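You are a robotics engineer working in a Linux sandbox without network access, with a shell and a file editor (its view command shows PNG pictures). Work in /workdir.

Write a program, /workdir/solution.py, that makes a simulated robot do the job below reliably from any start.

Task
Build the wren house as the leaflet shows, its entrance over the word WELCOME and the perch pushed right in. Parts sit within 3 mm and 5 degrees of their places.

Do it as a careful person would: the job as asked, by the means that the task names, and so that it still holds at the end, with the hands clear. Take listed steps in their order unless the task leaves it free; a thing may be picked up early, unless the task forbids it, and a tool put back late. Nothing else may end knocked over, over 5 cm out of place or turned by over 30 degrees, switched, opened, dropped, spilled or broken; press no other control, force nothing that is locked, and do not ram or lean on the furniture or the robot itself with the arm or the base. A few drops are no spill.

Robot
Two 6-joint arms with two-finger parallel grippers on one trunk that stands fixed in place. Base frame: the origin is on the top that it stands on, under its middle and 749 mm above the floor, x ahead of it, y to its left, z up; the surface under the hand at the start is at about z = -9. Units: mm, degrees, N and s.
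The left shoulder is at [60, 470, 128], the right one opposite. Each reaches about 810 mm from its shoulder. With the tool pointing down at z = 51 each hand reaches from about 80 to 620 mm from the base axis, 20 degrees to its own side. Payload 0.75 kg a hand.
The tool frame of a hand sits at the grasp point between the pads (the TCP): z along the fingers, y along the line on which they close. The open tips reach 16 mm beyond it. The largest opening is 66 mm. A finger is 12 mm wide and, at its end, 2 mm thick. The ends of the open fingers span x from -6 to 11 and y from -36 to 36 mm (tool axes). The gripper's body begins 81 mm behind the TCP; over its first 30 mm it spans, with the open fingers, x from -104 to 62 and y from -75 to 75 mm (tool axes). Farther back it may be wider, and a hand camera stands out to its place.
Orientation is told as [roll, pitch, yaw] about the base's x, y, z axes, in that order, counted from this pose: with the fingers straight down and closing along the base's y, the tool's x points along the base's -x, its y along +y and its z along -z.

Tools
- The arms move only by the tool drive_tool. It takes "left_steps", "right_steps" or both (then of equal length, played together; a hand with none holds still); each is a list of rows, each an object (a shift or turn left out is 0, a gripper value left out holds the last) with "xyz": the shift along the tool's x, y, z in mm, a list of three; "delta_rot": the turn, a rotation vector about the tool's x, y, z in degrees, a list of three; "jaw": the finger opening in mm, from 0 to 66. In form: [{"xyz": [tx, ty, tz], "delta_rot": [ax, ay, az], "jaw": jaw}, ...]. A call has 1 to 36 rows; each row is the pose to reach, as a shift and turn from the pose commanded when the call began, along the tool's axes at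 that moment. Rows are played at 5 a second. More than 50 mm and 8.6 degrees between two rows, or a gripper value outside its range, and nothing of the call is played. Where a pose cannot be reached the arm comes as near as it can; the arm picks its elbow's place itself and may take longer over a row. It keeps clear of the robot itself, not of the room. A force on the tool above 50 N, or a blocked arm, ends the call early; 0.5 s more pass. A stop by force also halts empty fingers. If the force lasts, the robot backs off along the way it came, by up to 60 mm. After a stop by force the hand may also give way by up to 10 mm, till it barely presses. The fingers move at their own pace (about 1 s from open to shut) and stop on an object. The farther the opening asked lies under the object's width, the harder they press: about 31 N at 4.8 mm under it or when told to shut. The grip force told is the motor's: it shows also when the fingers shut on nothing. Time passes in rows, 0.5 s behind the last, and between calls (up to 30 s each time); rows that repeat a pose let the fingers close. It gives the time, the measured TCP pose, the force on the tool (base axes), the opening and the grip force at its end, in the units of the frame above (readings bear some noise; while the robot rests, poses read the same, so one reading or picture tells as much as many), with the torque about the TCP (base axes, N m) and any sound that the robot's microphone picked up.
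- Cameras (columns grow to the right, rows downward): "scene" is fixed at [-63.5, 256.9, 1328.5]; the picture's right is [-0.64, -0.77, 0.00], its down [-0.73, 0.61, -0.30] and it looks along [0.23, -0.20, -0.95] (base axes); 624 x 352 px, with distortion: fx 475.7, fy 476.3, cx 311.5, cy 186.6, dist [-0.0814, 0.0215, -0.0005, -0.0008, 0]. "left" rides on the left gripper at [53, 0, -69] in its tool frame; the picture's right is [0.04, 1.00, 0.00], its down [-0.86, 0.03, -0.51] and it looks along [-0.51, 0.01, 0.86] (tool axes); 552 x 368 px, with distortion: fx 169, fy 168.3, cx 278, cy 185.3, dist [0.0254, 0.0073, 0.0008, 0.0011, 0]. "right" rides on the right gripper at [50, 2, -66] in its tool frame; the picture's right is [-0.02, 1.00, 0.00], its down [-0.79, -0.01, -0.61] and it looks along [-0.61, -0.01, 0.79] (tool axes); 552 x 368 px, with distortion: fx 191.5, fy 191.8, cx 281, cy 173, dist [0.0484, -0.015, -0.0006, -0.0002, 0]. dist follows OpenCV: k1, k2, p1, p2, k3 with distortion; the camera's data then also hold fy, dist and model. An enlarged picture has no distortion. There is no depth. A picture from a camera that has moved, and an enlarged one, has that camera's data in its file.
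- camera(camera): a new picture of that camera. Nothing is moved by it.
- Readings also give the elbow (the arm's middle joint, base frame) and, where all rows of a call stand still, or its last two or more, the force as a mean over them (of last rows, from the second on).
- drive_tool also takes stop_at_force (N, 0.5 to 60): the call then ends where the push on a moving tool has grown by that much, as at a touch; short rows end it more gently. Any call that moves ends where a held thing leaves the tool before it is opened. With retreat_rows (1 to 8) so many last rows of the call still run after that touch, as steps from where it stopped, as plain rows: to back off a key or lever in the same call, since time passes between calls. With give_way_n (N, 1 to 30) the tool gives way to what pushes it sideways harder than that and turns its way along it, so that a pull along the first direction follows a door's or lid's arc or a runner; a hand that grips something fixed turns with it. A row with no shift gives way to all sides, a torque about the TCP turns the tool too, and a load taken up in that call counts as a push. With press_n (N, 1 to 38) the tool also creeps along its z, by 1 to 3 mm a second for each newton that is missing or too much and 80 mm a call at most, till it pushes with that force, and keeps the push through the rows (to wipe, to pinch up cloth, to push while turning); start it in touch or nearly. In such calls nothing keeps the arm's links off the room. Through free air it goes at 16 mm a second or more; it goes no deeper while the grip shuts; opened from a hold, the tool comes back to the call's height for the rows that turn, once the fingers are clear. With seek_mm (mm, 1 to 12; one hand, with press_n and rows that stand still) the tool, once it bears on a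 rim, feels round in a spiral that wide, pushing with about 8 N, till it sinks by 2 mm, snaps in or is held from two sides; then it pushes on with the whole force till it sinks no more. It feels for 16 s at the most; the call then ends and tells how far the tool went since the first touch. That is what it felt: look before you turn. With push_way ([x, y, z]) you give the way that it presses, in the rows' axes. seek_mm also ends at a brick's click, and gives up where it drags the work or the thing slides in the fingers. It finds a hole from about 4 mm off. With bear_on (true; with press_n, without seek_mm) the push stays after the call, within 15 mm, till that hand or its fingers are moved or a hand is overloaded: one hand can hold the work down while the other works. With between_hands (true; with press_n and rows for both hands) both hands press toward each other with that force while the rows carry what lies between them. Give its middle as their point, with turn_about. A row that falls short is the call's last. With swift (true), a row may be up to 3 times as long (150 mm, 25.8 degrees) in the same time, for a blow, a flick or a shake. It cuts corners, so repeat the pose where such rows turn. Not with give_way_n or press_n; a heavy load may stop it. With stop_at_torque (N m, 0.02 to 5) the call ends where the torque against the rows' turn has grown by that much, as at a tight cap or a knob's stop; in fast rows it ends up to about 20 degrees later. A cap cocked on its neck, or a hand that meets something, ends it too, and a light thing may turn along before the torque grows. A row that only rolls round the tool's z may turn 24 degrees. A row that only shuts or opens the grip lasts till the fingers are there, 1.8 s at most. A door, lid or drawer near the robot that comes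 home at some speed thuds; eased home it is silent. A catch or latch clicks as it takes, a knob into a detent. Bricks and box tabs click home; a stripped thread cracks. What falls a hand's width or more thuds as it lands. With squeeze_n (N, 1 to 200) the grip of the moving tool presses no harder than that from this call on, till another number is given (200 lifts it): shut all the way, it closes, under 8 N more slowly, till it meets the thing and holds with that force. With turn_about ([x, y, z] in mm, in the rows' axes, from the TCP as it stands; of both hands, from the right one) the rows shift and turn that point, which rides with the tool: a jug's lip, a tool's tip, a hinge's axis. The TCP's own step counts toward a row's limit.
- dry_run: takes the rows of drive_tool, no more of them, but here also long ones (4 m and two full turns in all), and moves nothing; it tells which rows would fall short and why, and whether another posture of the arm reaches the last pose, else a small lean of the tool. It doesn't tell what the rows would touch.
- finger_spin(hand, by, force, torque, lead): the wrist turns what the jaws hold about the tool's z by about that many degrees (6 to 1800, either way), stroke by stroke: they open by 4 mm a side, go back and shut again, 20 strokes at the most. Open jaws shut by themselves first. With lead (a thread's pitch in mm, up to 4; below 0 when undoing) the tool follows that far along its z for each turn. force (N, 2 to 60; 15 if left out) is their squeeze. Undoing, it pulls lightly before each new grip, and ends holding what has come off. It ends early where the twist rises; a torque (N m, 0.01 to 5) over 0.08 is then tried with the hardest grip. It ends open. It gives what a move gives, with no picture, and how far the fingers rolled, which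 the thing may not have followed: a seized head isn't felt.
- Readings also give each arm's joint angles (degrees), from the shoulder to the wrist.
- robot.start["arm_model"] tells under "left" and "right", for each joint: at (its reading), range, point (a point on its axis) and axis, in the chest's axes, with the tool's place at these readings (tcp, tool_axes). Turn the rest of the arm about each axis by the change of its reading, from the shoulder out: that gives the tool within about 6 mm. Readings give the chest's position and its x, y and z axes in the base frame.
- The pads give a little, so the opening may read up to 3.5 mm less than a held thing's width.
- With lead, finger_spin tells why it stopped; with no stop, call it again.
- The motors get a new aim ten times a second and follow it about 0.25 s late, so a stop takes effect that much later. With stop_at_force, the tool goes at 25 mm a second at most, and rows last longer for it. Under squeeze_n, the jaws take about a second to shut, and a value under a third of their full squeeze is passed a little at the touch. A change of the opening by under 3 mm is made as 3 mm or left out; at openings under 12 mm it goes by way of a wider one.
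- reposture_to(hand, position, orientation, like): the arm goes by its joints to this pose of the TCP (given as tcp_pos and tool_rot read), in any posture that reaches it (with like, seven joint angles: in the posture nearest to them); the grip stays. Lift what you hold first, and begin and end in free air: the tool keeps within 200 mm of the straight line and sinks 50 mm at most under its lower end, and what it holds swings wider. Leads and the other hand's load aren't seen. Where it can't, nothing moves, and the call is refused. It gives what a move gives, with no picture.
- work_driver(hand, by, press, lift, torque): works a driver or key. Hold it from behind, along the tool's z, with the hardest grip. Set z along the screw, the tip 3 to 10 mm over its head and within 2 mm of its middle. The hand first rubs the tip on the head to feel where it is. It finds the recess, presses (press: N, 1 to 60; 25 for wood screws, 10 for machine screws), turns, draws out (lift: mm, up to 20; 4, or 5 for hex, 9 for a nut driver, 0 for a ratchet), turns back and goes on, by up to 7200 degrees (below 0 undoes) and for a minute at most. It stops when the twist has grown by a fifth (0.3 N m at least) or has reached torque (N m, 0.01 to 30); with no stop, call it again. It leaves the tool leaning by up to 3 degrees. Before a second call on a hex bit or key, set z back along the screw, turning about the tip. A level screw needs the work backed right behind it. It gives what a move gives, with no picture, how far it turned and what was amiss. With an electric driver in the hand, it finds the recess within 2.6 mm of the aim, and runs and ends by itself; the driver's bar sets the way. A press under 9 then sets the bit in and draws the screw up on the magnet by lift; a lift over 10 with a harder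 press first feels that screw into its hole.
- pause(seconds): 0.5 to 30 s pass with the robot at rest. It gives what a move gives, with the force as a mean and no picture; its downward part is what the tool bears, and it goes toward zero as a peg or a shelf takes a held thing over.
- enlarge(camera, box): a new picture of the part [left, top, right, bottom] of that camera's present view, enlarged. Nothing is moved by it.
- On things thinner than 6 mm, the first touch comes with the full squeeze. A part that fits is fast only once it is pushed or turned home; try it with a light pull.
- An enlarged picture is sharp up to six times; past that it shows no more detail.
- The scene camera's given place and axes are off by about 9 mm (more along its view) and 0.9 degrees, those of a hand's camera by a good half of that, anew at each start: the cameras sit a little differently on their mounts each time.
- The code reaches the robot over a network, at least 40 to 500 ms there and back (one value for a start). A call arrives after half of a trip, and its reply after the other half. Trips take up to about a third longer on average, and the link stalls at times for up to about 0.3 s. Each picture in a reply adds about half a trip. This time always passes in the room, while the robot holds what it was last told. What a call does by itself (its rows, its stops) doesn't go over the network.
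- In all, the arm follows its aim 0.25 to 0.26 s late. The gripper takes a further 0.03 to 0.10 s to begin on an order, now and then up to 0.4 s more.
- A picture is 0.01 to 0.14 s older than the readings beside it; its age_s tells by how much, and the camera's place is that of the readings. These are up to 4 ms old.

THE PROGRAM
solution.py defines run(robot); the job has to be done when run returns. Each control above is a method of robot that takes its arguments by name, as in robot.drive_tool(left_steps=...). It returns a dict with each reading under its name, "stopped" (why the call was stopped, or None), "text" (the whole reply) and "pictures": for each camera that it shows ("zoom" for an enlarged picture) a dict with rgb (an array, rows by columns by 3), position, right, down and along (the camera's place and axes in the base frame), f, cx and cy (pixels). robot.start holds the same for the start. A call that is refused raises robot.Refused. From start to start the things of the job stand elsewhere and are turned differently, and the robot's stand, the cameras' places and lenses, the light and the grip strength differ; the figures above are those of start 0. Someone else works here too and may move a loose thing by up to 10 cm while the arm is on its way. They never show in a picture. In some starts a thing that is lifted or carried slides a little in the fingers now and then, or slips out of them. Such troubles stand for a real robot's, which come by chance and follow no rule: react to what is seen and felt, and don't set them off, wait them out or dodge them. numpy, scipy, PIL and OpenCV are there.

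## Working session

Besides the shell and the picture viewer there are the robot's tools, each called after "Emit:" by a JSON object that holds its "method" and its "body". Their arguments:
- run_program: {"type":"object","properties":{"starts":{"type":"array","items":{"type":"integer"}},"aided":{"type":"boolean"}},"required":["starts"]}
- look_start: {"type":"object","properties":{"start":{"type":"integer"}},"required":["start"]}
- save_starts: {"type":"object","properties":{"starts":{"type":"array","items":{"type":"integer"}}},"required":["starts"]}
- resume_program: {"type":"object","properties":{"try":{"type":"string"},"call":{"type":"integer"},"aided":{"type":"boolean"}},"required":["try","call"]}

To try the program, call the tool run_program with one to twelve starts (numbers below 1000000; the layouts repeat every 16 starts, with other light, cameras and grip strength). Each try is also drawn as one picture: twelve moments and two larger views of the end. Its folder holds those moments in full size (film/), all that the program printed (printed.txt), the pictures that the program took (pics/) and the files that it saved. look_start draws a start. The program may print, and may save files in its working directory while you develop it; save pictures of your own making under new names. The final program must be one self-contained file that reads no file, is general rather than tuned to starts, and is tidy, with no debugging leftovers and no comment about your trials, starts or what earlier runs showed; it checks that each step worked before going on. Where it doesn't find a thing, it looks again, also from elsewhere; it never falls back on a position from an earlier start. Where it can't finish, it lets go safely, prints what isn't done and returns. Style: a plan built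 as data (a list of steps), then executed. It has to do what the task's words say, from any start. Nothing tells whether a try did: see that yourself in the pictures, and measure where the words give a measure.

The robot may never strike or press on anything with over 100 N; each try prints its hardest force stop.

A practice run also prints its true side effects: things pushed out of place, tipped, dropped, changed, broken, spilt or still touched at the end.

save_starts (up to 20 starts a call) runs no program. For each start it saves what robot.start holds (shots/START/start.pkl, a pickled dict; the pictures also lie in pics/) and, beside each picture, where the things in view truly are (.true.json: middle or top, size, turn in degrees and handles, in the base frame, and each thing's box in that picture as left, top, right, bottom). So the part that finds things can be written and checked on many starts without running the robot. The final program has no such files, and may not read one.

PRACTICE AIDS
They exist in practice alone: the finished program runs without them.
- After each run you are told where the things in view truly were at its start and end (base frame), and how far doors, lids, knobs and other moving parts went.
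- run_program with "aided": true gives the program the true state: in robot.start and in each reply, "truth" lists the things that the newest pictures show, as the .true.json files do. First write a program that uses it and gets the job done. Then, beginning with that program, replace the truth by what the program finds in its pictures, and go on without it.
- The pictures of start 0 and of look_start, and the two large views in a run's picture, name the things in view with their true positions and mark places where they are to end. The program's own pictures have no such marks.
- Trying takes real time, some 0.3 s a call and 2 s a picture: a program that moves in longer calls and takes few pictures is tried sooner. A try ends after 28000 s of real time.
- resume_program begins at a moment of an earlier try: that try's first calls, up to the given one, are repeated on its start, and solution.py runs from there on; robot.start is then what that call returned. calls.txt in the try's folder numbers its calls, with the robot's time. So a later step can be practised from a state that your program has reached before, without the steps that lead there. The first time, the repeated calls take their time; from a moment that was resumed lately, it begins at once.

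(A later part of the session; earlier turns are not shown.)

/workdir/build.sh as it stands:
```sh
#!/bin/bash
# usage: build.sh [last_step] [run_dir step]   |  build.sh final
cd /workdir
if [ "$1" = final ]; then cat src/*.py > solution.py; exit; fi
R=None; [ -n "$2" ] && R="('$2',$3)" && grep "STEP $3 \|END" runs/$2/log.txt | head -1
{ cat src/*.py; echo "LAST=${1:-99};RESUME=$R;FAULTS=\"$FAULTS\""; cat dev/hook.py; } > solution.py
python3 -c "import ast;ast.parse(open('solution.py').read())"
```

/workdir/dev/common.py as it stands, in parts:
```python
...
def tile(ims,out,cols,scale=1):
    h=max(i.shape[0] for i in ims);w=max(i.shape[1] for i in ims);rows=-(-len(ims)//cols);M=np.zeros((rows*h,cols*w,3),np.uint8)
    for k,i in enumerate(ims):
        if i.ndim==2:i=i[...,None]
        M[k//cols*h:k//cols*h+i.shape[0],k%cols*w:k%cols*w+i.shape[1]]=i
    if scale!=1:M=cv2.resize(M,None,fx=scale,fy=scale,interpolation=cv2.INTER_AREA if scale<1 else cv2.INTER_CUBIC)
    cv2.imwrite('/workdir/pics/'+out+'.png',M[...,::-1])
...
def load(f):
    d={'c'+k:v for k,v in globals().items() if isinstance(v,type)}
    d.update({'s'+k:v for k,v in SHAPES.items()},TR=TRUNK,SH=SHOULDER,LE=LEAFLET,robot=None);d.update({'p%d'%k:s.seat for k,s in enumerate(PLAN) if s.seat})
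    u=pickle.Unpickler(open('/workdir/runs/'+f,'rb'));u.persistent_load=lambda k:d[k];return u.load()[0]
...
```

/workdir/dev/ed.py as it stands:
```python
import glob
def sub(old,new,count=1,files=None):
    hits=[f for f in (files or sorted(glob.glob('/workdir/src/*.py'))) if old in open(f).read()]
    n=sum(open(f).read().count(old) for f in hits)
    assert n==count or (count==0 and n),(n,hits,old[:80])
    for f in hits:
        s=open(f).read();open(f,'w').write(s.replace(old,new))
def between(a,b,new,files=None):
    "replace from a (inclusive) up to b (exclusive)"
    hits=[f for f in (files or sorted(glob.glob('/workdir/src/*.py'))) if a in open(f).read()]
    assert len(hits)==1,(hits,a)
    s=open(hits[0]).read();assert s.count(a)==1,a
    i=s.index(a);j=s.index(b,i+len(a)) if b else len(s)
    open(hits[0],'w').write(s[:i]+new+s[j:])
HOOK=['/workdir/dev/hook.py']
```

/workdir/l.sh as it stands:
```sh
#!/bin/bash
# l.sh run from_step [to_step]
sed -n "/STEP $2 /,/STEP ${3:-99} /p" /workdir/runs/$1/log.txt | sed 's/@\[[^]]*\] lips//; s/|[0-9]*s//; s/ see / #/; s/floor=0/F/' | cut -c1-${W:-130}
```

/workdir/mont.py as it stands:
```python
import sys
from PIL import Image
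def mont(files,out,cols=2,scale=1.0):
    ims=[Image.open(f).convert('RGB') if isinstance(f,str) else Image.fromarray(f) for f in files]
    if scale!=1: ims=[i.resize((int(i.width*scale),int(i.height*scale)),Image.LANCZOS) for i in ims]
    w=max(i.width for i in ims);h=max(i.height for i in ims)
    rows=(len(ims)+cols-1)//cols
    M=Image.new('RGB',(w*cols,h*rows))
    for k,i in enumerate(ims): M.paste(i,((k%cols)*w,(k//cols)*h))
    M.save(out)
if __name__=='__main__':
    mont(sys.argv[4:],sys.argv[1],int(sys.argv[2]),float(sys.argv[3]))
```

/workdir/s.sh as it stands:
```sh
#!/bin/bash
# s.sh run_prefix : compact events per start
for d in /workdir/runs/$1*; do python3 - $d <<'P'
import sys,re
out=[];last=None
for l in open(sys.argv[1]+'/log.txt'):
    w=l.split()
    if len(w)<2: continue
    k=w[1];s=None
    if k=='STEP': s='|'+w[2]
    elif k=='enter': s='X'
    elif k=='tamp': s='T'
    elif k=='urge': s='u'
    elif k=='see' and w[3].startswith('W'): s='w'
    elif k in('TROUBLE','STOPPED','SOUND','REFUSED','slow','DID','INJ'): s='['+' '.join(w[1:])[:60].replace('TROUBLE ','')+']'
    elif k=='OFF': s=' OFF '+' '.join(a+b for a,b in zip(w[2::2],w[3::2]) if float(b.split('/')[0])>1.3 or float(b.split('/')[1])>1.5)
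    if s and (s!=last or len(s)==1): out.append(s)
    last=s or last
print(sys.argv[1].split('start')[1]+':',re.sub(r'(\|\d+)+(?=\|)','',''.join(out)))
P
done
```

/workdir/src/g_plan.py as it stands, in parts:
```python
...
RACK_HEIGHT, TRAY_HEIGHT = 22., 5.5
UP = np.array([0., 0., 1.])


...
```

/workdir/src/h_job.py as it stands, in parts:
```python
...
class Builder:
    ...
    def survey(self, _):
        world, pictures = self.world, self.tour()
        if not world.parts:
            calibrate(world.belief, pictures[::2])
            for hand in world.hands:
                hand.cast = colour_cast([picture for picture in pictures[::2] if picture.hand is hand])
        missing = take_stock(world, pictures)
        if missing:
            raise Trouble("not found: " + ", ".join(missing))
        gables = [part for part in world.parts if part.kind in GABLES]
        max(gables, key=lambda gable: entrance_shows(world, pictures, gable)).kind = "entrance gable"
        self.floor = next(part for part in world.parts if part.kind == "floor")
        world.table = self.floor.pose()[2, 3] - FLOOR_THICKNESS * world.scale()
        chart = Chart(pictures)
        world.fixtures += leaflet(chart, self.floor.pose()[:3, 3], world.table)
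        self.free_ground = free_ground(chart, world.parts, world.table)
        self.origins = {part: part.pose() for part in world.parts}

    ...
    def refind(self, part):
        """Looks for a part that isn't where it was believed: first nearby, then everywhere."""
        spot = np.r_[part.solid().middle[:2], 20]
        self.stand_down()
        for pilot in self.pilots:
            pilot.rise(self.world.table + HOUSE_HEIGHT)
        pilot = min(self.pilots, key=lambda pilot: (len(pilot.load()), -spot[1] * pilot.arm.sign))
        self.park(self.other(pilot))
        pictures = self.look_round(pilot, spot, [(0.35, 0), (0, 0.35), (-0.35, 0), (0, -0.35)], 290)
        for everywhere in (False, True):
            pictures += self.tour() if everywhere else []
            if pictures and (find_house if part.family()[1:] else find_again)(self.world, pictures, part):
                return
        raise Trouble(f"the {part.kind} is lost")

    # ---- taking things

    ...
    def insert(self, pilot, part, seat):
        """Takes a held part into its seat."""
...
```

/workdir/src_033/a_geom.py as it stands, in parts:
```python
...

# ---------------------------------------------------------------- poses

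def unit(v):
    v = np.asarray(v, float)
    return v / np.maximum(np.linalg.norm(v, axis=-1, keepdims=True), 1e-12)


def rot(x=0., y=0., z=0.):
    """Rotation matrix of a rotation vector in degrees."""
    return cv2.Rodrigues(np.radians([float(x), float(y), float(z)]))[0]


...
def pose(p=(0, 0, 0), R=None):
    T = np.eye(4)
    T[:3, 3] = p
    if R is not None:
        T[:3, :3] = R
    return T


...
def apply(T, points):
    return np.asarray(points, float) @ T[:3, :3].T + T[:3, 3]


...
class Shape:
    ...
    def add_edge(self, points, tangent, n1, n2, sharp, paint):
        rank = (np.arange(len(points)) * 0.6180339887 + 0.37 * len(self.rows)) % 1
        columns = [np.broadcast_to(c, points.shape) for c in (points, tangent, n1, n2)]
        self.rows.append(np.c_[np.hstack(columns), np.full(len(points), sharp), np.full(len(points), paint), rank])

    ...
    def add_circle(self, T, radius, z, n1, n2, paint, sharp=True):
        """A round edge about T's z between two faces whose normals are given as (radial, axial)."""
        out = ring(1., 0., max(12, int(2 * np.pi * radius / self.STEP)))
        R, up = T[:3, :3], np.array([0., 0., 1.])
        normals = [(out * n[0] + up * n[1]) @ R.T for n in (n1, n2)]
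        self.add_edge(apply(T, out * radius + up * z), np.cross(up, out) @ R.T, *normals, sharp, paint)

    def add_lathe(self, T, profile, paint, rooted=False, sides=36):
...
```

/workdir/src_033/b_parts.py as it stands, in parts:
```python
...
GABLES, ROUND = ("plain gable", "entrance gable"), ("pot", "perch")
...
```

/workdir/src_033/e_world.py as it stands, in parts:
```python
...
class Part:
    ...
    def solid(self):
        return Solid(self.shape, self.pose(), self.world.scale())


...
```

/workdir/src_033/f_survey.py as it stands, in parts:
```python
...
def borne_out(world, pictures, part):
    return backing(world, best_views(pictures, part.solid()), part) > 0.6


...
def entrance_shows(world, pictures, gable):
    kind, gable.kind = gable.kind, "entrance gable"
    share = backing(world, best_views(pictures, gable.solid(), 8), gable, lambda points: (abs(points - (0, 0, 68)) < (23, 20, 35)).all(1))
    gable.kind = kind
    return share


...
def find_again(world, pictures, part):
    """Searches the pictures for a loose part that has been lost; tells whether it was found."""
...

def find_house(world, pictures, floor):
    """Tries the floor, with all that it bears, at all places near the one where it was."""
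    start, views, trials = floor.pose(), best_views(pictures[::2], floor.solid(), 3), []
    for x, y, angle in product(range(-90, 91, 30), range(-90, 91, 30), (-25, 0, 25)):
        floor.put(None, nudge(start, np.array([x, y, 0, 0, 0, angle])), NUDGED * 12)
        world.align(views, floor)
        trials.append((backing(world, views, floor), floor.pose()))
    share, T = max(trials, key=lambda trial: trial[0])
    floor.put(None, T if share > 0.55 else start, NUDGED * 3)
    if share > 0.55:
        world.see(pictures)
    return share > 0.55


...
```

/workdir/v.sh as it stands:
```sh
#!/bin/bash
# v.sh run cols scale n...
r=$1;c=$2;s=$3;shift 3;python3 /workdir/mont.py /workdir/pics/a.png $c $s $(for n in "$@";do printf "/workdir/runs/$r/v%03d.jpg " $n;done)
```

```bash
cd /workdir; W=170 ./l.sh 035_start96 3; ./v.sh 035_start96 3 0.8 20 21 22 23 25 26
```

```text
148 STEP 3 entrance gable onto the pegs over WELCOME real 0 cpu 1
148 grasp left 3.4 jaw 36 tip [ 0.   0.  80.5] z [ 0.2  0.  -1. ] q [-72.  41.  50.   6.  86. 105.]
152 #17 WWentra=0.25 @[376.8 225.3 2.3 85.5]
152 TROUBLE the entrance gable isn't where it was
171 DID refind [  0.1  -0.    1.  368.7   1.   -0.   -0.1 229.3   0.    1.    0.   21.8]
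175 grasp left 9.0 jaw 26 tip [ 30.2  -4.  116.3] z [-0.2 -1.  -0.2] q [ -49.   25.  105. -111.   52.   94.]
179 #18 entra=0.95 @[368.8 229.4 21.9 85.5]
182 #19 entra=0.95 @[368.8 229.5 21.9 85.5]
184 #20 entra=0.94 @[369. 229.4 21.9 85.5]
186 grip 5.2
188 #21 entra=0.91 lips [141. 256.5 53.2] [85.6 316.7 53.2] ang [71.1 65.6 66. ] d[0.2 0.1 -0.3 0.6 -0.3 0.1]
193 #22 entra=0.89 lips [-31.6 10.8 56. ] [-39.6 -19.1 55.6] ang [-0.2 0.4 -29.8] d[0.2 0. -0.3 0.7 -0.7 0.5]
193 DID hold_out 
193 grasp right 5.6 jaw 36 tip [ 0.   0.  80.5] z [ 0.3  0.  -0.9] q [  74.   17.   93.  -19.   66. -103.]
197 #23 entra=0.86 lips [-31.3 10.8 55.3] [-39.3 -19.1 55.2] ang [-0.2 0.2 -29.7] d[0.7 0.1 -0.3 0.6 -0.7 0.7]
200 #24 entra=0.87 lips [-31.4 10.9 55.6] [-39.4 -19. 55.3] ang [-0.3 0.3 -29.7] d[0.6 -0.1 -0.3 0.7 -0.8 0.6]
203 #25 entra=0.79 lips [-31.2 10.9 55.7] [-39.2 -19.1 55.5] ang [-0.3 0.3 -29.8] d[0.3 0.3 -0.9 0.7 -0.7 0.7]
205 grip 15.5
209 #26 entra=0.82 lips [-32.3 8.9 98.6] [-39.6 -19.9 98.9] ang [-0.7 -0.1 -28.5] d[-0.2 -0.2 0.1 0.5 0.5 -0.5]
212 #27 WWF.77 @[254.9 -14.7 12.2 -0.1]
216 #28 F.91 entra=0.82  [0.8 -2.2 33.9] [0.8 -2.3 33.6] ang [-0.3 0.3 -0.1] d[-0.4 -0.1 0.1 0.7 0.3 -0.3]
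219 #29 F.91 entra=0.76  [-0.9 -1.4 22.8] [-0.9 -1.6 22.5] ang [-0.6 0.3 -0.1] d[-0.4 -0.1 0.1 0.7 0.3 -0.3]
229 #30 F.90 entra=0.77  [0.4 0.5 18.7] [0.4 0.2 18.5] ang [-0.4 0.2 -0.2] d[-0.4 -0.1 0.1 0.7 0.3 -0.3]
235 #31 F.90 entra=0.82  [0.1 0.3 18.9] [0.1 0. 18.6] ang [-0.5 0.2 -0.3] d[-0.4 -0.1 0. 0.7 0.3 -0.2]
239 #32 F.90 entra=0.80  [-0.5 0.8 9.4] [-0.5 0.7 9.1] ang [-0.2 0.3 -0.1] d[-0.4 -0.1 0.1 0.7 0.2 -0.1]
242 #33 F.89 entra=0.77  [-0.7 1. 0.3] [-0.7 0.9 0.1] ang [-0.4 0.2 -0.1] d[-0.5 -0.1 0.1 0.4 -0. 0.1]
247 #34 F.87 entra=0.82  [-0.4 -0. 0.2] [-0.4 0. 0.2] ang [0. 0.1 0.1] d[-0.4 -0. 0.2 0. 0.1 0.1]
247 letgo
247 END
247 OFF pla 0.7/0.2 ent 0.4/0.1
```

View /workdir/pics/a.png

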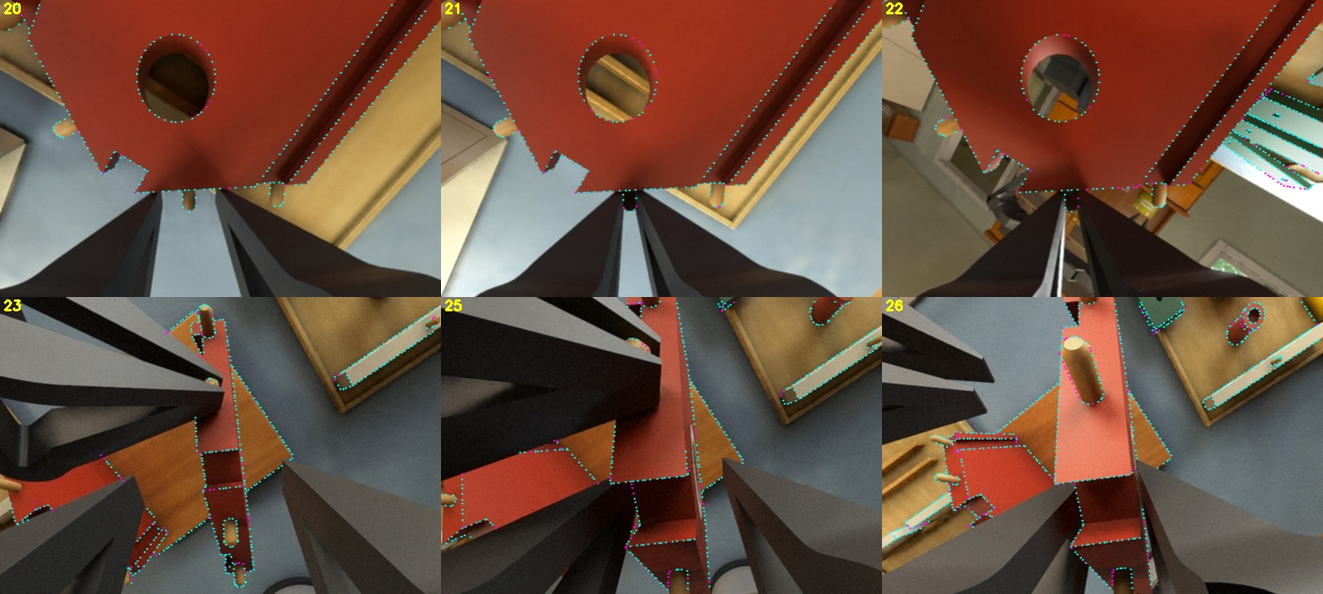

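```bash
cd /workdir; FAULTS="Inj.flat={int(r.choice([2,3])),int(r.choice([4,5,6,7])),8};Inj.drop={1:3} if r.random()<.5 else {}" ./build.sh 9
```

```text
(no output)
```

Emit:
{"method": "run_program", "body": {"starts": [99,101,103,104,106,108], "aided": true}}

```text
start 99: the program ran to its end; ended at 1118 s after 704 calls; force stops 0; side effects: none; picture: runs/036_start99/film.png
truly, at the start (base frame, mm): wren house floor middle [308.0, 5.0, 7.0], turned -87.0 degrees; entrance gable middle [341.0, 277.0, 63.0], turned 93.0 degrees; plain gable middle [409.0, 281.0, 63.0], turned -87.0 degrees; side board middle [264.0, 340.0, 19.0], turned 93.0 degrees; side board middle [343.0, 183.0, 19.0], turned 10.0 degrees; side board middle [202.0, 336.0, 19.0], turned -87.0 degrees; side board middle [209.0, 203.0, 19.0], turned -87.0 degrees; roof slat middle [392.0, -138.0, 10.0], turned 93.0 degrees; roof slat middle [396.0, -200.0, 10.0], turned 94.0 degrees; roof slat middle [399.0, -262.0, 10.0], turned 94.0 degrees; roof slat middle [403.0, -324.0, 10.0], turned 91.0 degrees; ridge beam middle [227.0, -221.0, 20.0], turned 86.0 degrees; chimney pot middle [284.0, -250.0, 17.0], turned -125.0 degrees; perch middle [274.0, -328.0, 4.0], turned 92.0 degrees; wall rack middle [305.0, 275.0, 1.0], turned -87.0 degrees; roof rack middle [338.0, -235.0, -2.0], turned -86.0 degrees
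truly, at the end (base frame, mm): wren house floor middle [255.0, 21.0, 7.0], turned 5.0 degrees; entrance gable middle [260.0, -22.0, 73.0], turned 6.0 degrees; plain gable middle [248.0, 95.0, 73.0], turned -174.0 degrees; side board middle [310.0, 42.0, 72.0], turned -84.0 degrees; side board middle [198.0, 31.0, 72.0], turned -85.0 degrees; side board middle [198.0, 31.0, 30.0], turned -85.0 degrees; side board middle [310.0, 43.0, 30.0], turned -84.0 degrees; roof slat middle [392.0, -138.0, 10.0], turned 93.0 degrees; roof slat middle [396.0, -200.0, 10.0], turned 94.0 degrees; roof slat middle [399.0, -262.0, 10.0], turned 94.0 degrees; roof slat middle [403.0, -324.0, 10.0], turned 91.0 degrees; ridge beam middle [254.0, 37.0, 143.0], turned -84.0 degrees; chimney pot middle [284.0, -250.0, 17.0], turned -125.0 degrees; perch middle [274.0, -328.0, 4.0], turned 92.0 degrees; wall rack middle [305.0, 275.0, 1.0], turned -87.0 degrees; roof rack middle [338.0, -235.0, -2.0], turned -86.0 degrees

start 101: the program ran to its end; ended at 1775 s after 989 calls; force stops 0; side effects: none; picture: runs/036_start101/film.png
truly, at the start (base frame, mm): wren house floor middle [383.0, -80.0, 7.0], turned -110.0 degrees; entrance gable middle [432.0, 215.0, 57.0], turned 85.0 degrees; plain gable middle [493.0, 210.0, 57.0], turned -95.0 degrees; side board middle [371.0, 281.0, 18.0], turned 85.0 degrees; side board middle [398.0, 233.0, 18.0], turned -95.0 degrees; side board middle [314.0, 285.0, 18.0], turned -95.0 degrees; side board middle [156.0, 174.0, 10.0], turned 15.0 degrees; roof slat middle [413.0, -222.0, 11.0], turned 93.0 degrees; roof slat middle [415.0, -285.0, 11.0], turned 85.0 degrees; roof slat middle [406.0, -343.0, 11.0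], turned 90.0 degrees; roof slat middle [433.0, -412.0, 11.0], turned 84.0 degrees; ridge beam middle [245.0, -281.0, 19.0], turned 77.0 degrees; chimney pot middle [300.0, -254.0, 16.0], turned 8.0 degrees; perch middle [259.0, -400.0, 5.0], turned 85.0 degrees; wall rack middle [399.0, 218.0, 1.0], turned -95.0 degrees; roof rack middle [360.0, -321.0, -1.0], turned -95.0 degrees
truly, at the end (base frame, mm): wren house floor middle [258.0, -7.0, 7.0], turned -1.0 degrees; entrance gable middle [422.0, 216.0, 58.0], turned 85.0 degrees; plain gable middle [480.0, 212.0, 38.0], turned -95.0 degrees; side board middle [371.0, 281.0, 18.0], turned 85.0 degrees; side board middle [398.0, 233.0, 18.0], turned -95.0 degrees; side board middle [314.0, 285.0, 18.0], turned -95.0 degrees; side board middle [156.0, 174.0, 10.0], turned 15.0 degrees; roof slat middle [413.0, -222.0, 11.0], turned 93.0 degrees; roof slat middle [415.0, -285.0, 11.0], turned 85.0 degrees; roof slat middle [406.0, -343.0, 11.0], turned 90.0 degrees; roof slat middle [433.0, -412.0, 11.0], turned 84.0 degrees; ridge beam middle [245.0, -281.0, 19.0], turned 77.0 degrees; chimney pot middle [300.0, -254.0, 16.0], turned 8.0 degrees; perch middle [259.0, -400.0, 5.0], turned 85.0 degrees; roof rack middle [360.0, -321.0, -1.0], turned -95.0 degrees; wall rack middle [399.0, 218.0, 1.0], turned -95.0 degrees
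FAILED step 2 the plain gable is lost

start 103: the program ran to its end; ended at 1322 s after 966 calls; force stops 1, the hardest at 55 N; side effects: none; picture: runs/036_start103/film.png
truly, at the start (base frame, mm): wren house floor middle [401.0, -49.0, 11.0], turned -88.0 degrees; entrance gable middle [490.0, 229.0, 68.0], turned 88.0 degrees; plain gable middle [420.0, 232.0, 68.0], turned -92.0 degrees; side board middle [347.0, 303.0, 24.0], turned 88.0 degrees; side board middle [342.0, 166.0, 24.0], turned 88.0 degrees; side board middle [282.0, 306.0, 24.0], turned -92.0 degrees; side board middle [278.0, 168.0, 24.0], turned -92.0 degrees; roof slat middle [431.0, -213.0, 14.0], turned 88.0 degrees; roof slat middle [429.0, -276.0, 14.0], turned 87.0 degrees; roof slat middle [427.0, -338.0, 14.0], turned 88.0 degrees; roof slat middle [426.0, -401.0, 14.0], turned 88.0 degrees; ridge beam middle [255.0, -268.0, 24.0], turned 88.0 degrees; chimney pot middle [308.0, -279.0, 21.0], turned 164.0 degrees; perch middle [284.0, -391.0, 8.0], turned -87.0 degrees; wall rack middle [382.0, 233.0, 4.0], turned -92.0 degrees; roof rack middle [370.0, -305.0, 1.0], turned -92.0 degrees
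truly, at the end (base frame, mm): wren house floor middle [251.0, -20.0, 11.0], turned 0.0 degrees; entrance gable middle [251.0, -65.0, 79.0], turned 0.0 degrees; plain gable middle [252.0, 56.0, 79.0], turned 180.0 degrees; side board middle [310.0, -4.0, 34.0], turned 90.0 degrees; side board middle [301.0, 170.0, 14.0], turned 88.0 degrees; side board middle [194.0, -4.0, 34.0], turned -90.0 degrees; side board middle [194.0, -3.0, 78.0], turned 90.0 degrees; roof slat middle [431.0, -213.0, 14.0], turned 88.0 degrees; roof slat middle [429.0, -276.0, 14.0], turned 87.0 degrees; roof slat middle [427.0, -338.0, 14.0], turned 88.0 degrees; roof slat middle [426.0, -401.0, 14.0], turned 88.0 degrees; ridge beam middle [255.0, -268.0, 24.0], turned 88.0 degrees; chimney pot middle [308.0, -279.0, 21.0], turned 164.0 degrees; perch middle [284.0, -391.0, 8.0], turned -87.0 degrees; roof rack middle [370.0, -305.0, 1.0], turned -92.0 degrees; wall rack middle [374.0, 231.0, 4.0], turned -92.0 degrees
FAILED step 7 the fingers missed the board

start 104: the program ran to its end; ended at 920 s after 713 calls; force stops 0; side effects: none; picture: runs/036_start104/film.png
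truly, at the start (base frame, mm): wren house floor middle [437.0, -15.0, 8.0], turned 176.0 degrees; entrance gable middle [384.0, 269.0, 59.0], turned 95.0 degrees; plain gable middle [446.0, 275.0, 59.0], turned -85.0 degrees; side board middle [313.0, 324.0, 19.0], turned 95.0 degrees; side board middle [324.0, 203.0, 19.0], turned 95.0 degrees; side board middle [256.0, 319.0, 19.0], turned -85.0 degrees; side board middle [267.0, 198.0, 19.0], turned -85.0 degrees; roof slat middle [454.0, -168.0, 14.0], turned 98.0 degrees; roof slat middle [469.0, -222.0, 14.0], turned 101.0 degrees; roof slat middle [478.0, -302.0, 14.0], turned 88.0 degrees; roof slat middle [474.0, -383.0, 14.0], turned -76.0 degrees; ridge beam middle [255.0, -252.0, 13.0], turned 95.0 degrees; chimney pot middle [349.0, -193.0, 18.0], turned 50.0 degrees; perch middle [325.0, -353.0, 7.0], turned 83.0 degrees; roof rack middle [408.0, -271.0, 1.0], turned -83.0 degrees; wall rack middle [351.0, 266.0, 2.0], turned -85.0 degrees
truly, at the end (base frame, mm): wren house floor middle [266.0, -4.0, 8.0], turned -1.0 degrees; entrance gable middle [265.0, -43.0, 68.0], turned -1.0 degrees; plain gable middle [267.0, 63.0, 68.0], turned 179.0 degrees; side board middle [215.0, 10.0, 29.0], turned -91.0 degrees; side board middle [215.0, 11.0, 67.0], turned -91.0 degrees; side board middle [318.0, 8.0, 67.0], turned 89.0 degrees; side board middle [318.0, 9.0, 29.0], turned -91.0 degrees; roof slat middle [454.0, -168.0, 14.0], turned 98.0 degrees; roof slat middle [469.0, -222.0, 14.0], turned 101.0 degrees; roof slat middle [478.0, -302.0, 14.0], turned 88.0 degrees; roof slat middle [474.0, -383.0, 14.0], turned -76.0 degrees; ridge beam middle [266.0, 10.0, 131.0], turned 89.0 degrees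; chimney pot middle [349.0, -193.0, 18.0], turned 50.0 degrees; perch middle [325.0, -353.0, 7.0], turned 83.0 degrees; wall rack middle [351.0, 266.0, 2.0], turned -85.0 degrees; roof rack middle [408.0, -271.0, 1.0], turned -83.0 degrees

start 106: the program ran to its end; ended at 1478 s after 1011 calls; force stops 0; side effects: none; picture: runs/036_start106/film.png
truly, at the start (base frame, mm): wren house floor middle [350.0, 12.0, 16.0], turned -88.0 degrees; entrance gable middle [391.0, 300.0, 69.0], turned 83.0 degrees; plain gable middle [455.0, 292.0, 69.0], turned -97.0 degrees; side board middle [395.0, 190.0, 28.0], turned -16.0 degrees; side board middle [314.0, 245.0, 28.0], turned 83.0 degrees; side board middle [269.0, 379.0, 28.0], turned -97.0 degrees; side board middle [254.0, 252.0, 28.0], turned -97.0 degrees; roof slat middle [386.0, -135.0, 21.0], turned 77.0 degrees; roof slat middle [365.0, -207.0, 21.0], turned 92.0 degrees; roof slat middle [368.0, -270.0, 21.0], turned 97.0 degrees; roof slat middle [321.0, -334.0, 21.0], turned 88.0 degrees; ridge beam middle [201.0, -182.0, 29.0], turned 83.0 degrees; chimney pot middle [228.0, -256.0, 26.0], turned 118.0 degrees; perch middle [188.0, -295.0, 14.0], turned 89.0 degrees; roof rack middle [298.0, -233.0, 8.0], turned -97.0 degrees; wall rack middle [356.0, 304.0, 10.0], turned -97.0 degrees
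truly, at the end (base frame, mm): wren house floor middle [253.0, 35.0, 16.0], turned 0.0 degrees; entrance gable middle [380.0, 301.0, 70.0], turned 83.0 degrees; plain gable middle [441.0, 293.0, 49.0], turned -97.0 degrees; side board middle [395.0, 190.0, 28.0], turned -16.0 degrees; side board middle [313.0, 245.0, 28.0], turned 83.0 degrees; side board middle [269.0, 379.0, 28.0], turned -97.0 degrees; side board middle [254.0, 252.0, 28.0], turned -97.0 degrees; roof slat middle [386.0, -135.0, 21.0], turned 77.0 degrees; roof slat middle [365.0, -207.0, 21.0], turned 92.0 degrees; roof slat middle [368.0, -270.0, 21.0], turned 97.0 degrees; roof slat middle [321.0, -334.0, 21.0], turned 88.0 degrees; ridge beam middle [201.0, -182.0, 29.0], turned 83.0 degrees; chimney pot middle [228.0, -256.0, 26.0], turned 118.0 degrees; perch middle [188.0, -295.0, 14.0], turned 89.0 degrees; wall rack middle [356.0, 304.0, 10.0], turned -97.0 degrees; roof rack middle [298.0, -233.0, 8.0], turned -97.0 degrees
FAILED step 2 the plain gable is lost

start 108: the program ran to its end; ended at 2882 s after 2243 calls; force stops 0; side effects: none; picture: runs/036_start108/film.png
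truly, at the start (base frame, mm): wren house floor middle [367.0, -42.0, 12.0], turned -98.0 degrees; entrance gable middle [392.0, 258.0, 63.0], turned 84.0 degrees; plain gable middle [454.0, 251.0, 63.0], turned -96.0 degrees; side board middle [332.0, 327.0, 24.0], turned 84.0 degrees; side board middle [319.0, 204.0, 24.0], turned 84.0 degrees; side board middle [275.0, 333.0, 24.0], turned -96.0 degrees; side board middle [261.0, 210.0, 24.0], turned -96.0 degrees; roof slat middle [383.0, -166.0, 18.0], turned 73.0 degrees; roof slat middle [381.0, -243.0, 18.0], turned 85.0 degrees; roof slat middle [360.0, -314.0, 18.0], turned 84.0 degrees; roof slat middle [350.0, -389.0, 18.0], turned 89.0 degrees; ridge beam middle [209.0, -230.0, 25.0], turned 78.0 degrees; chimney pot middle [252.0, -188.0, 22.0], turned 125.0 degrees; perch middle [213.0, -358.0, 11.0], turned 84.0 degrees; roof rack middle [305.0, -276.0, 5.0], turned -96.0 degrees; wall rack middle [359.0, 262.0, 6.0], turned -96.0 degrees
truly, at the end (base frame, mm): wren house floor middle [164.0, 15.0, 12.0], turned -16.0 degrees; entrance gable middle [183.0, 81.0, 73.0], turned 165.0 degrees; plain gable middle [153.0, -23.0, 73.0], turned 164.0 degrees; side board middle [331.0, 327.0, 24.0], turned 84.0 degrees; side board middle [338.0, 32.0, 16.0], turned -150.0 degrees; side board middle [274.0, 333.0, 24.0], turned -96.0 degrees; side board middle [340.0, -58.0, 16.0], turned 150.0 degrees; roof slat middle [383.0, -166.0, 18.0], turned 73.0 degrees; roof slat middle [381.0, -243.0, 18.0], turned 85.0 degrees; roof slat middle [360.0, -314.0, 18.0], turned 84.0 degrees; roof slat middle [350.0, -389.0, 18.0], turned 89.0 degrees; ridge beam middle [209.0, -230.0, 25.0], turned 78.0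 degrees; chimney pot middle [252.0, -188.0, 22.0], turned 125.0 degrees; perch middle [213.0, -358.0, 11.0], turned 84.0 degrees; roof rack middle [305.0, -276.0, 5.0], turned -96.0 degrees; wall rack middle [358.0, 262.0, 6.0], turned -96.0 degrees
FAILED step 4 a place is out of the left hand's reach
```

```bash
cd /workdir; sed -i "s/s='\['+' '.join(w\[1:\])\[:60\].replace('TROUBLE ','')+'\]'/s='['+' '.join(w[1:3] if k in('DID','INJ') else w[1:])[:60].replace('TROUBLE ','').replace('DID ','').replace('the ','')+']'/" s.sh; ./s.sh 036 | cut -c1-700
```

```text
101: |1[STOPPED stopped in row 7 (right hand): held thing left t][right arm stopped in row 7 (right hand): hel][right hand finds no place to look from][refind]|2[INJ flat][left tool][left hand finds no place to look from][plain gable is lost][left hand finds no place to look from][plain gable is lost][left hand finds no place to look from][a place is out of left hand's reach][plain gable is lost][left hand finds no place to look from][plain gable is lost][left hand finds no place to look from][plain gable is lost][left hand finds no place to look from][a place is out of left hand's reach][plain gable is lost][left hand finds no place to look from][plain gable is lost][left hand finds no plac
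103: |3[INJ flat][left tool][left hand finds no place to look from][refind][hold_out]w|4ww|5[INJ flat][left tool][refind]ww|6w[board isn't where it was]w|7w[board isn't where it was][refind][fingers missed board][refind][fingers missed board][refind]w[fingers missed board][refind][fingers missed board][refind][fingers missed board][refind][fingers missed board][refind]w[fingers missed board][refind]w[STOPPED stopped (left hand): force on tool passed it][left arm stopped (left hand): force on t]w[fingers missed board]
104: |1[INJ drop][left tool][right hand finds no place to look from][refind]|3[INJ flat][left tool][refind][hold_out][REFUSED reposture_to it found no way there; nothing moved]w|4ww|5[INJ flat][left tool][refind]XXw|7[hold_out]|8[INJ flat][left tool][refind] OFF boa1.5/0.4
106: |2[INJ flat][left tool][plain gable is lost][a place is out of right hand's reach][plain gable is lost]
108: |1[INJ drop][left tool][right hand finds no place to look from][refind]|2[INJ flat][left tool][refind]|3w[entrance gable isn't where it was][refind]www[entrance gable isn't where it was][refind]wwwww[hold_out]|4XXXXXXXwX[board won't go in]XuXXuXXuXXuX[board won't go in][set_down]XXXXXuwXXuX[board won't go in]XXXXXXXX[board won't go in][set_down]XXXXXXXX[board won't go in]XXXuXXXXX[board won't go in][set_down]wXXXXXwXXX[board won't go in]XuXX[a place is out of left hand's reach][set_down]
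99: |3[INJ flat][left tool][refind][hold_out]|5[INJ flat][left tool][refind]|7[hold_out]|8[INJ flat][left tool][refind]X OFF boa1.4/0.7
```

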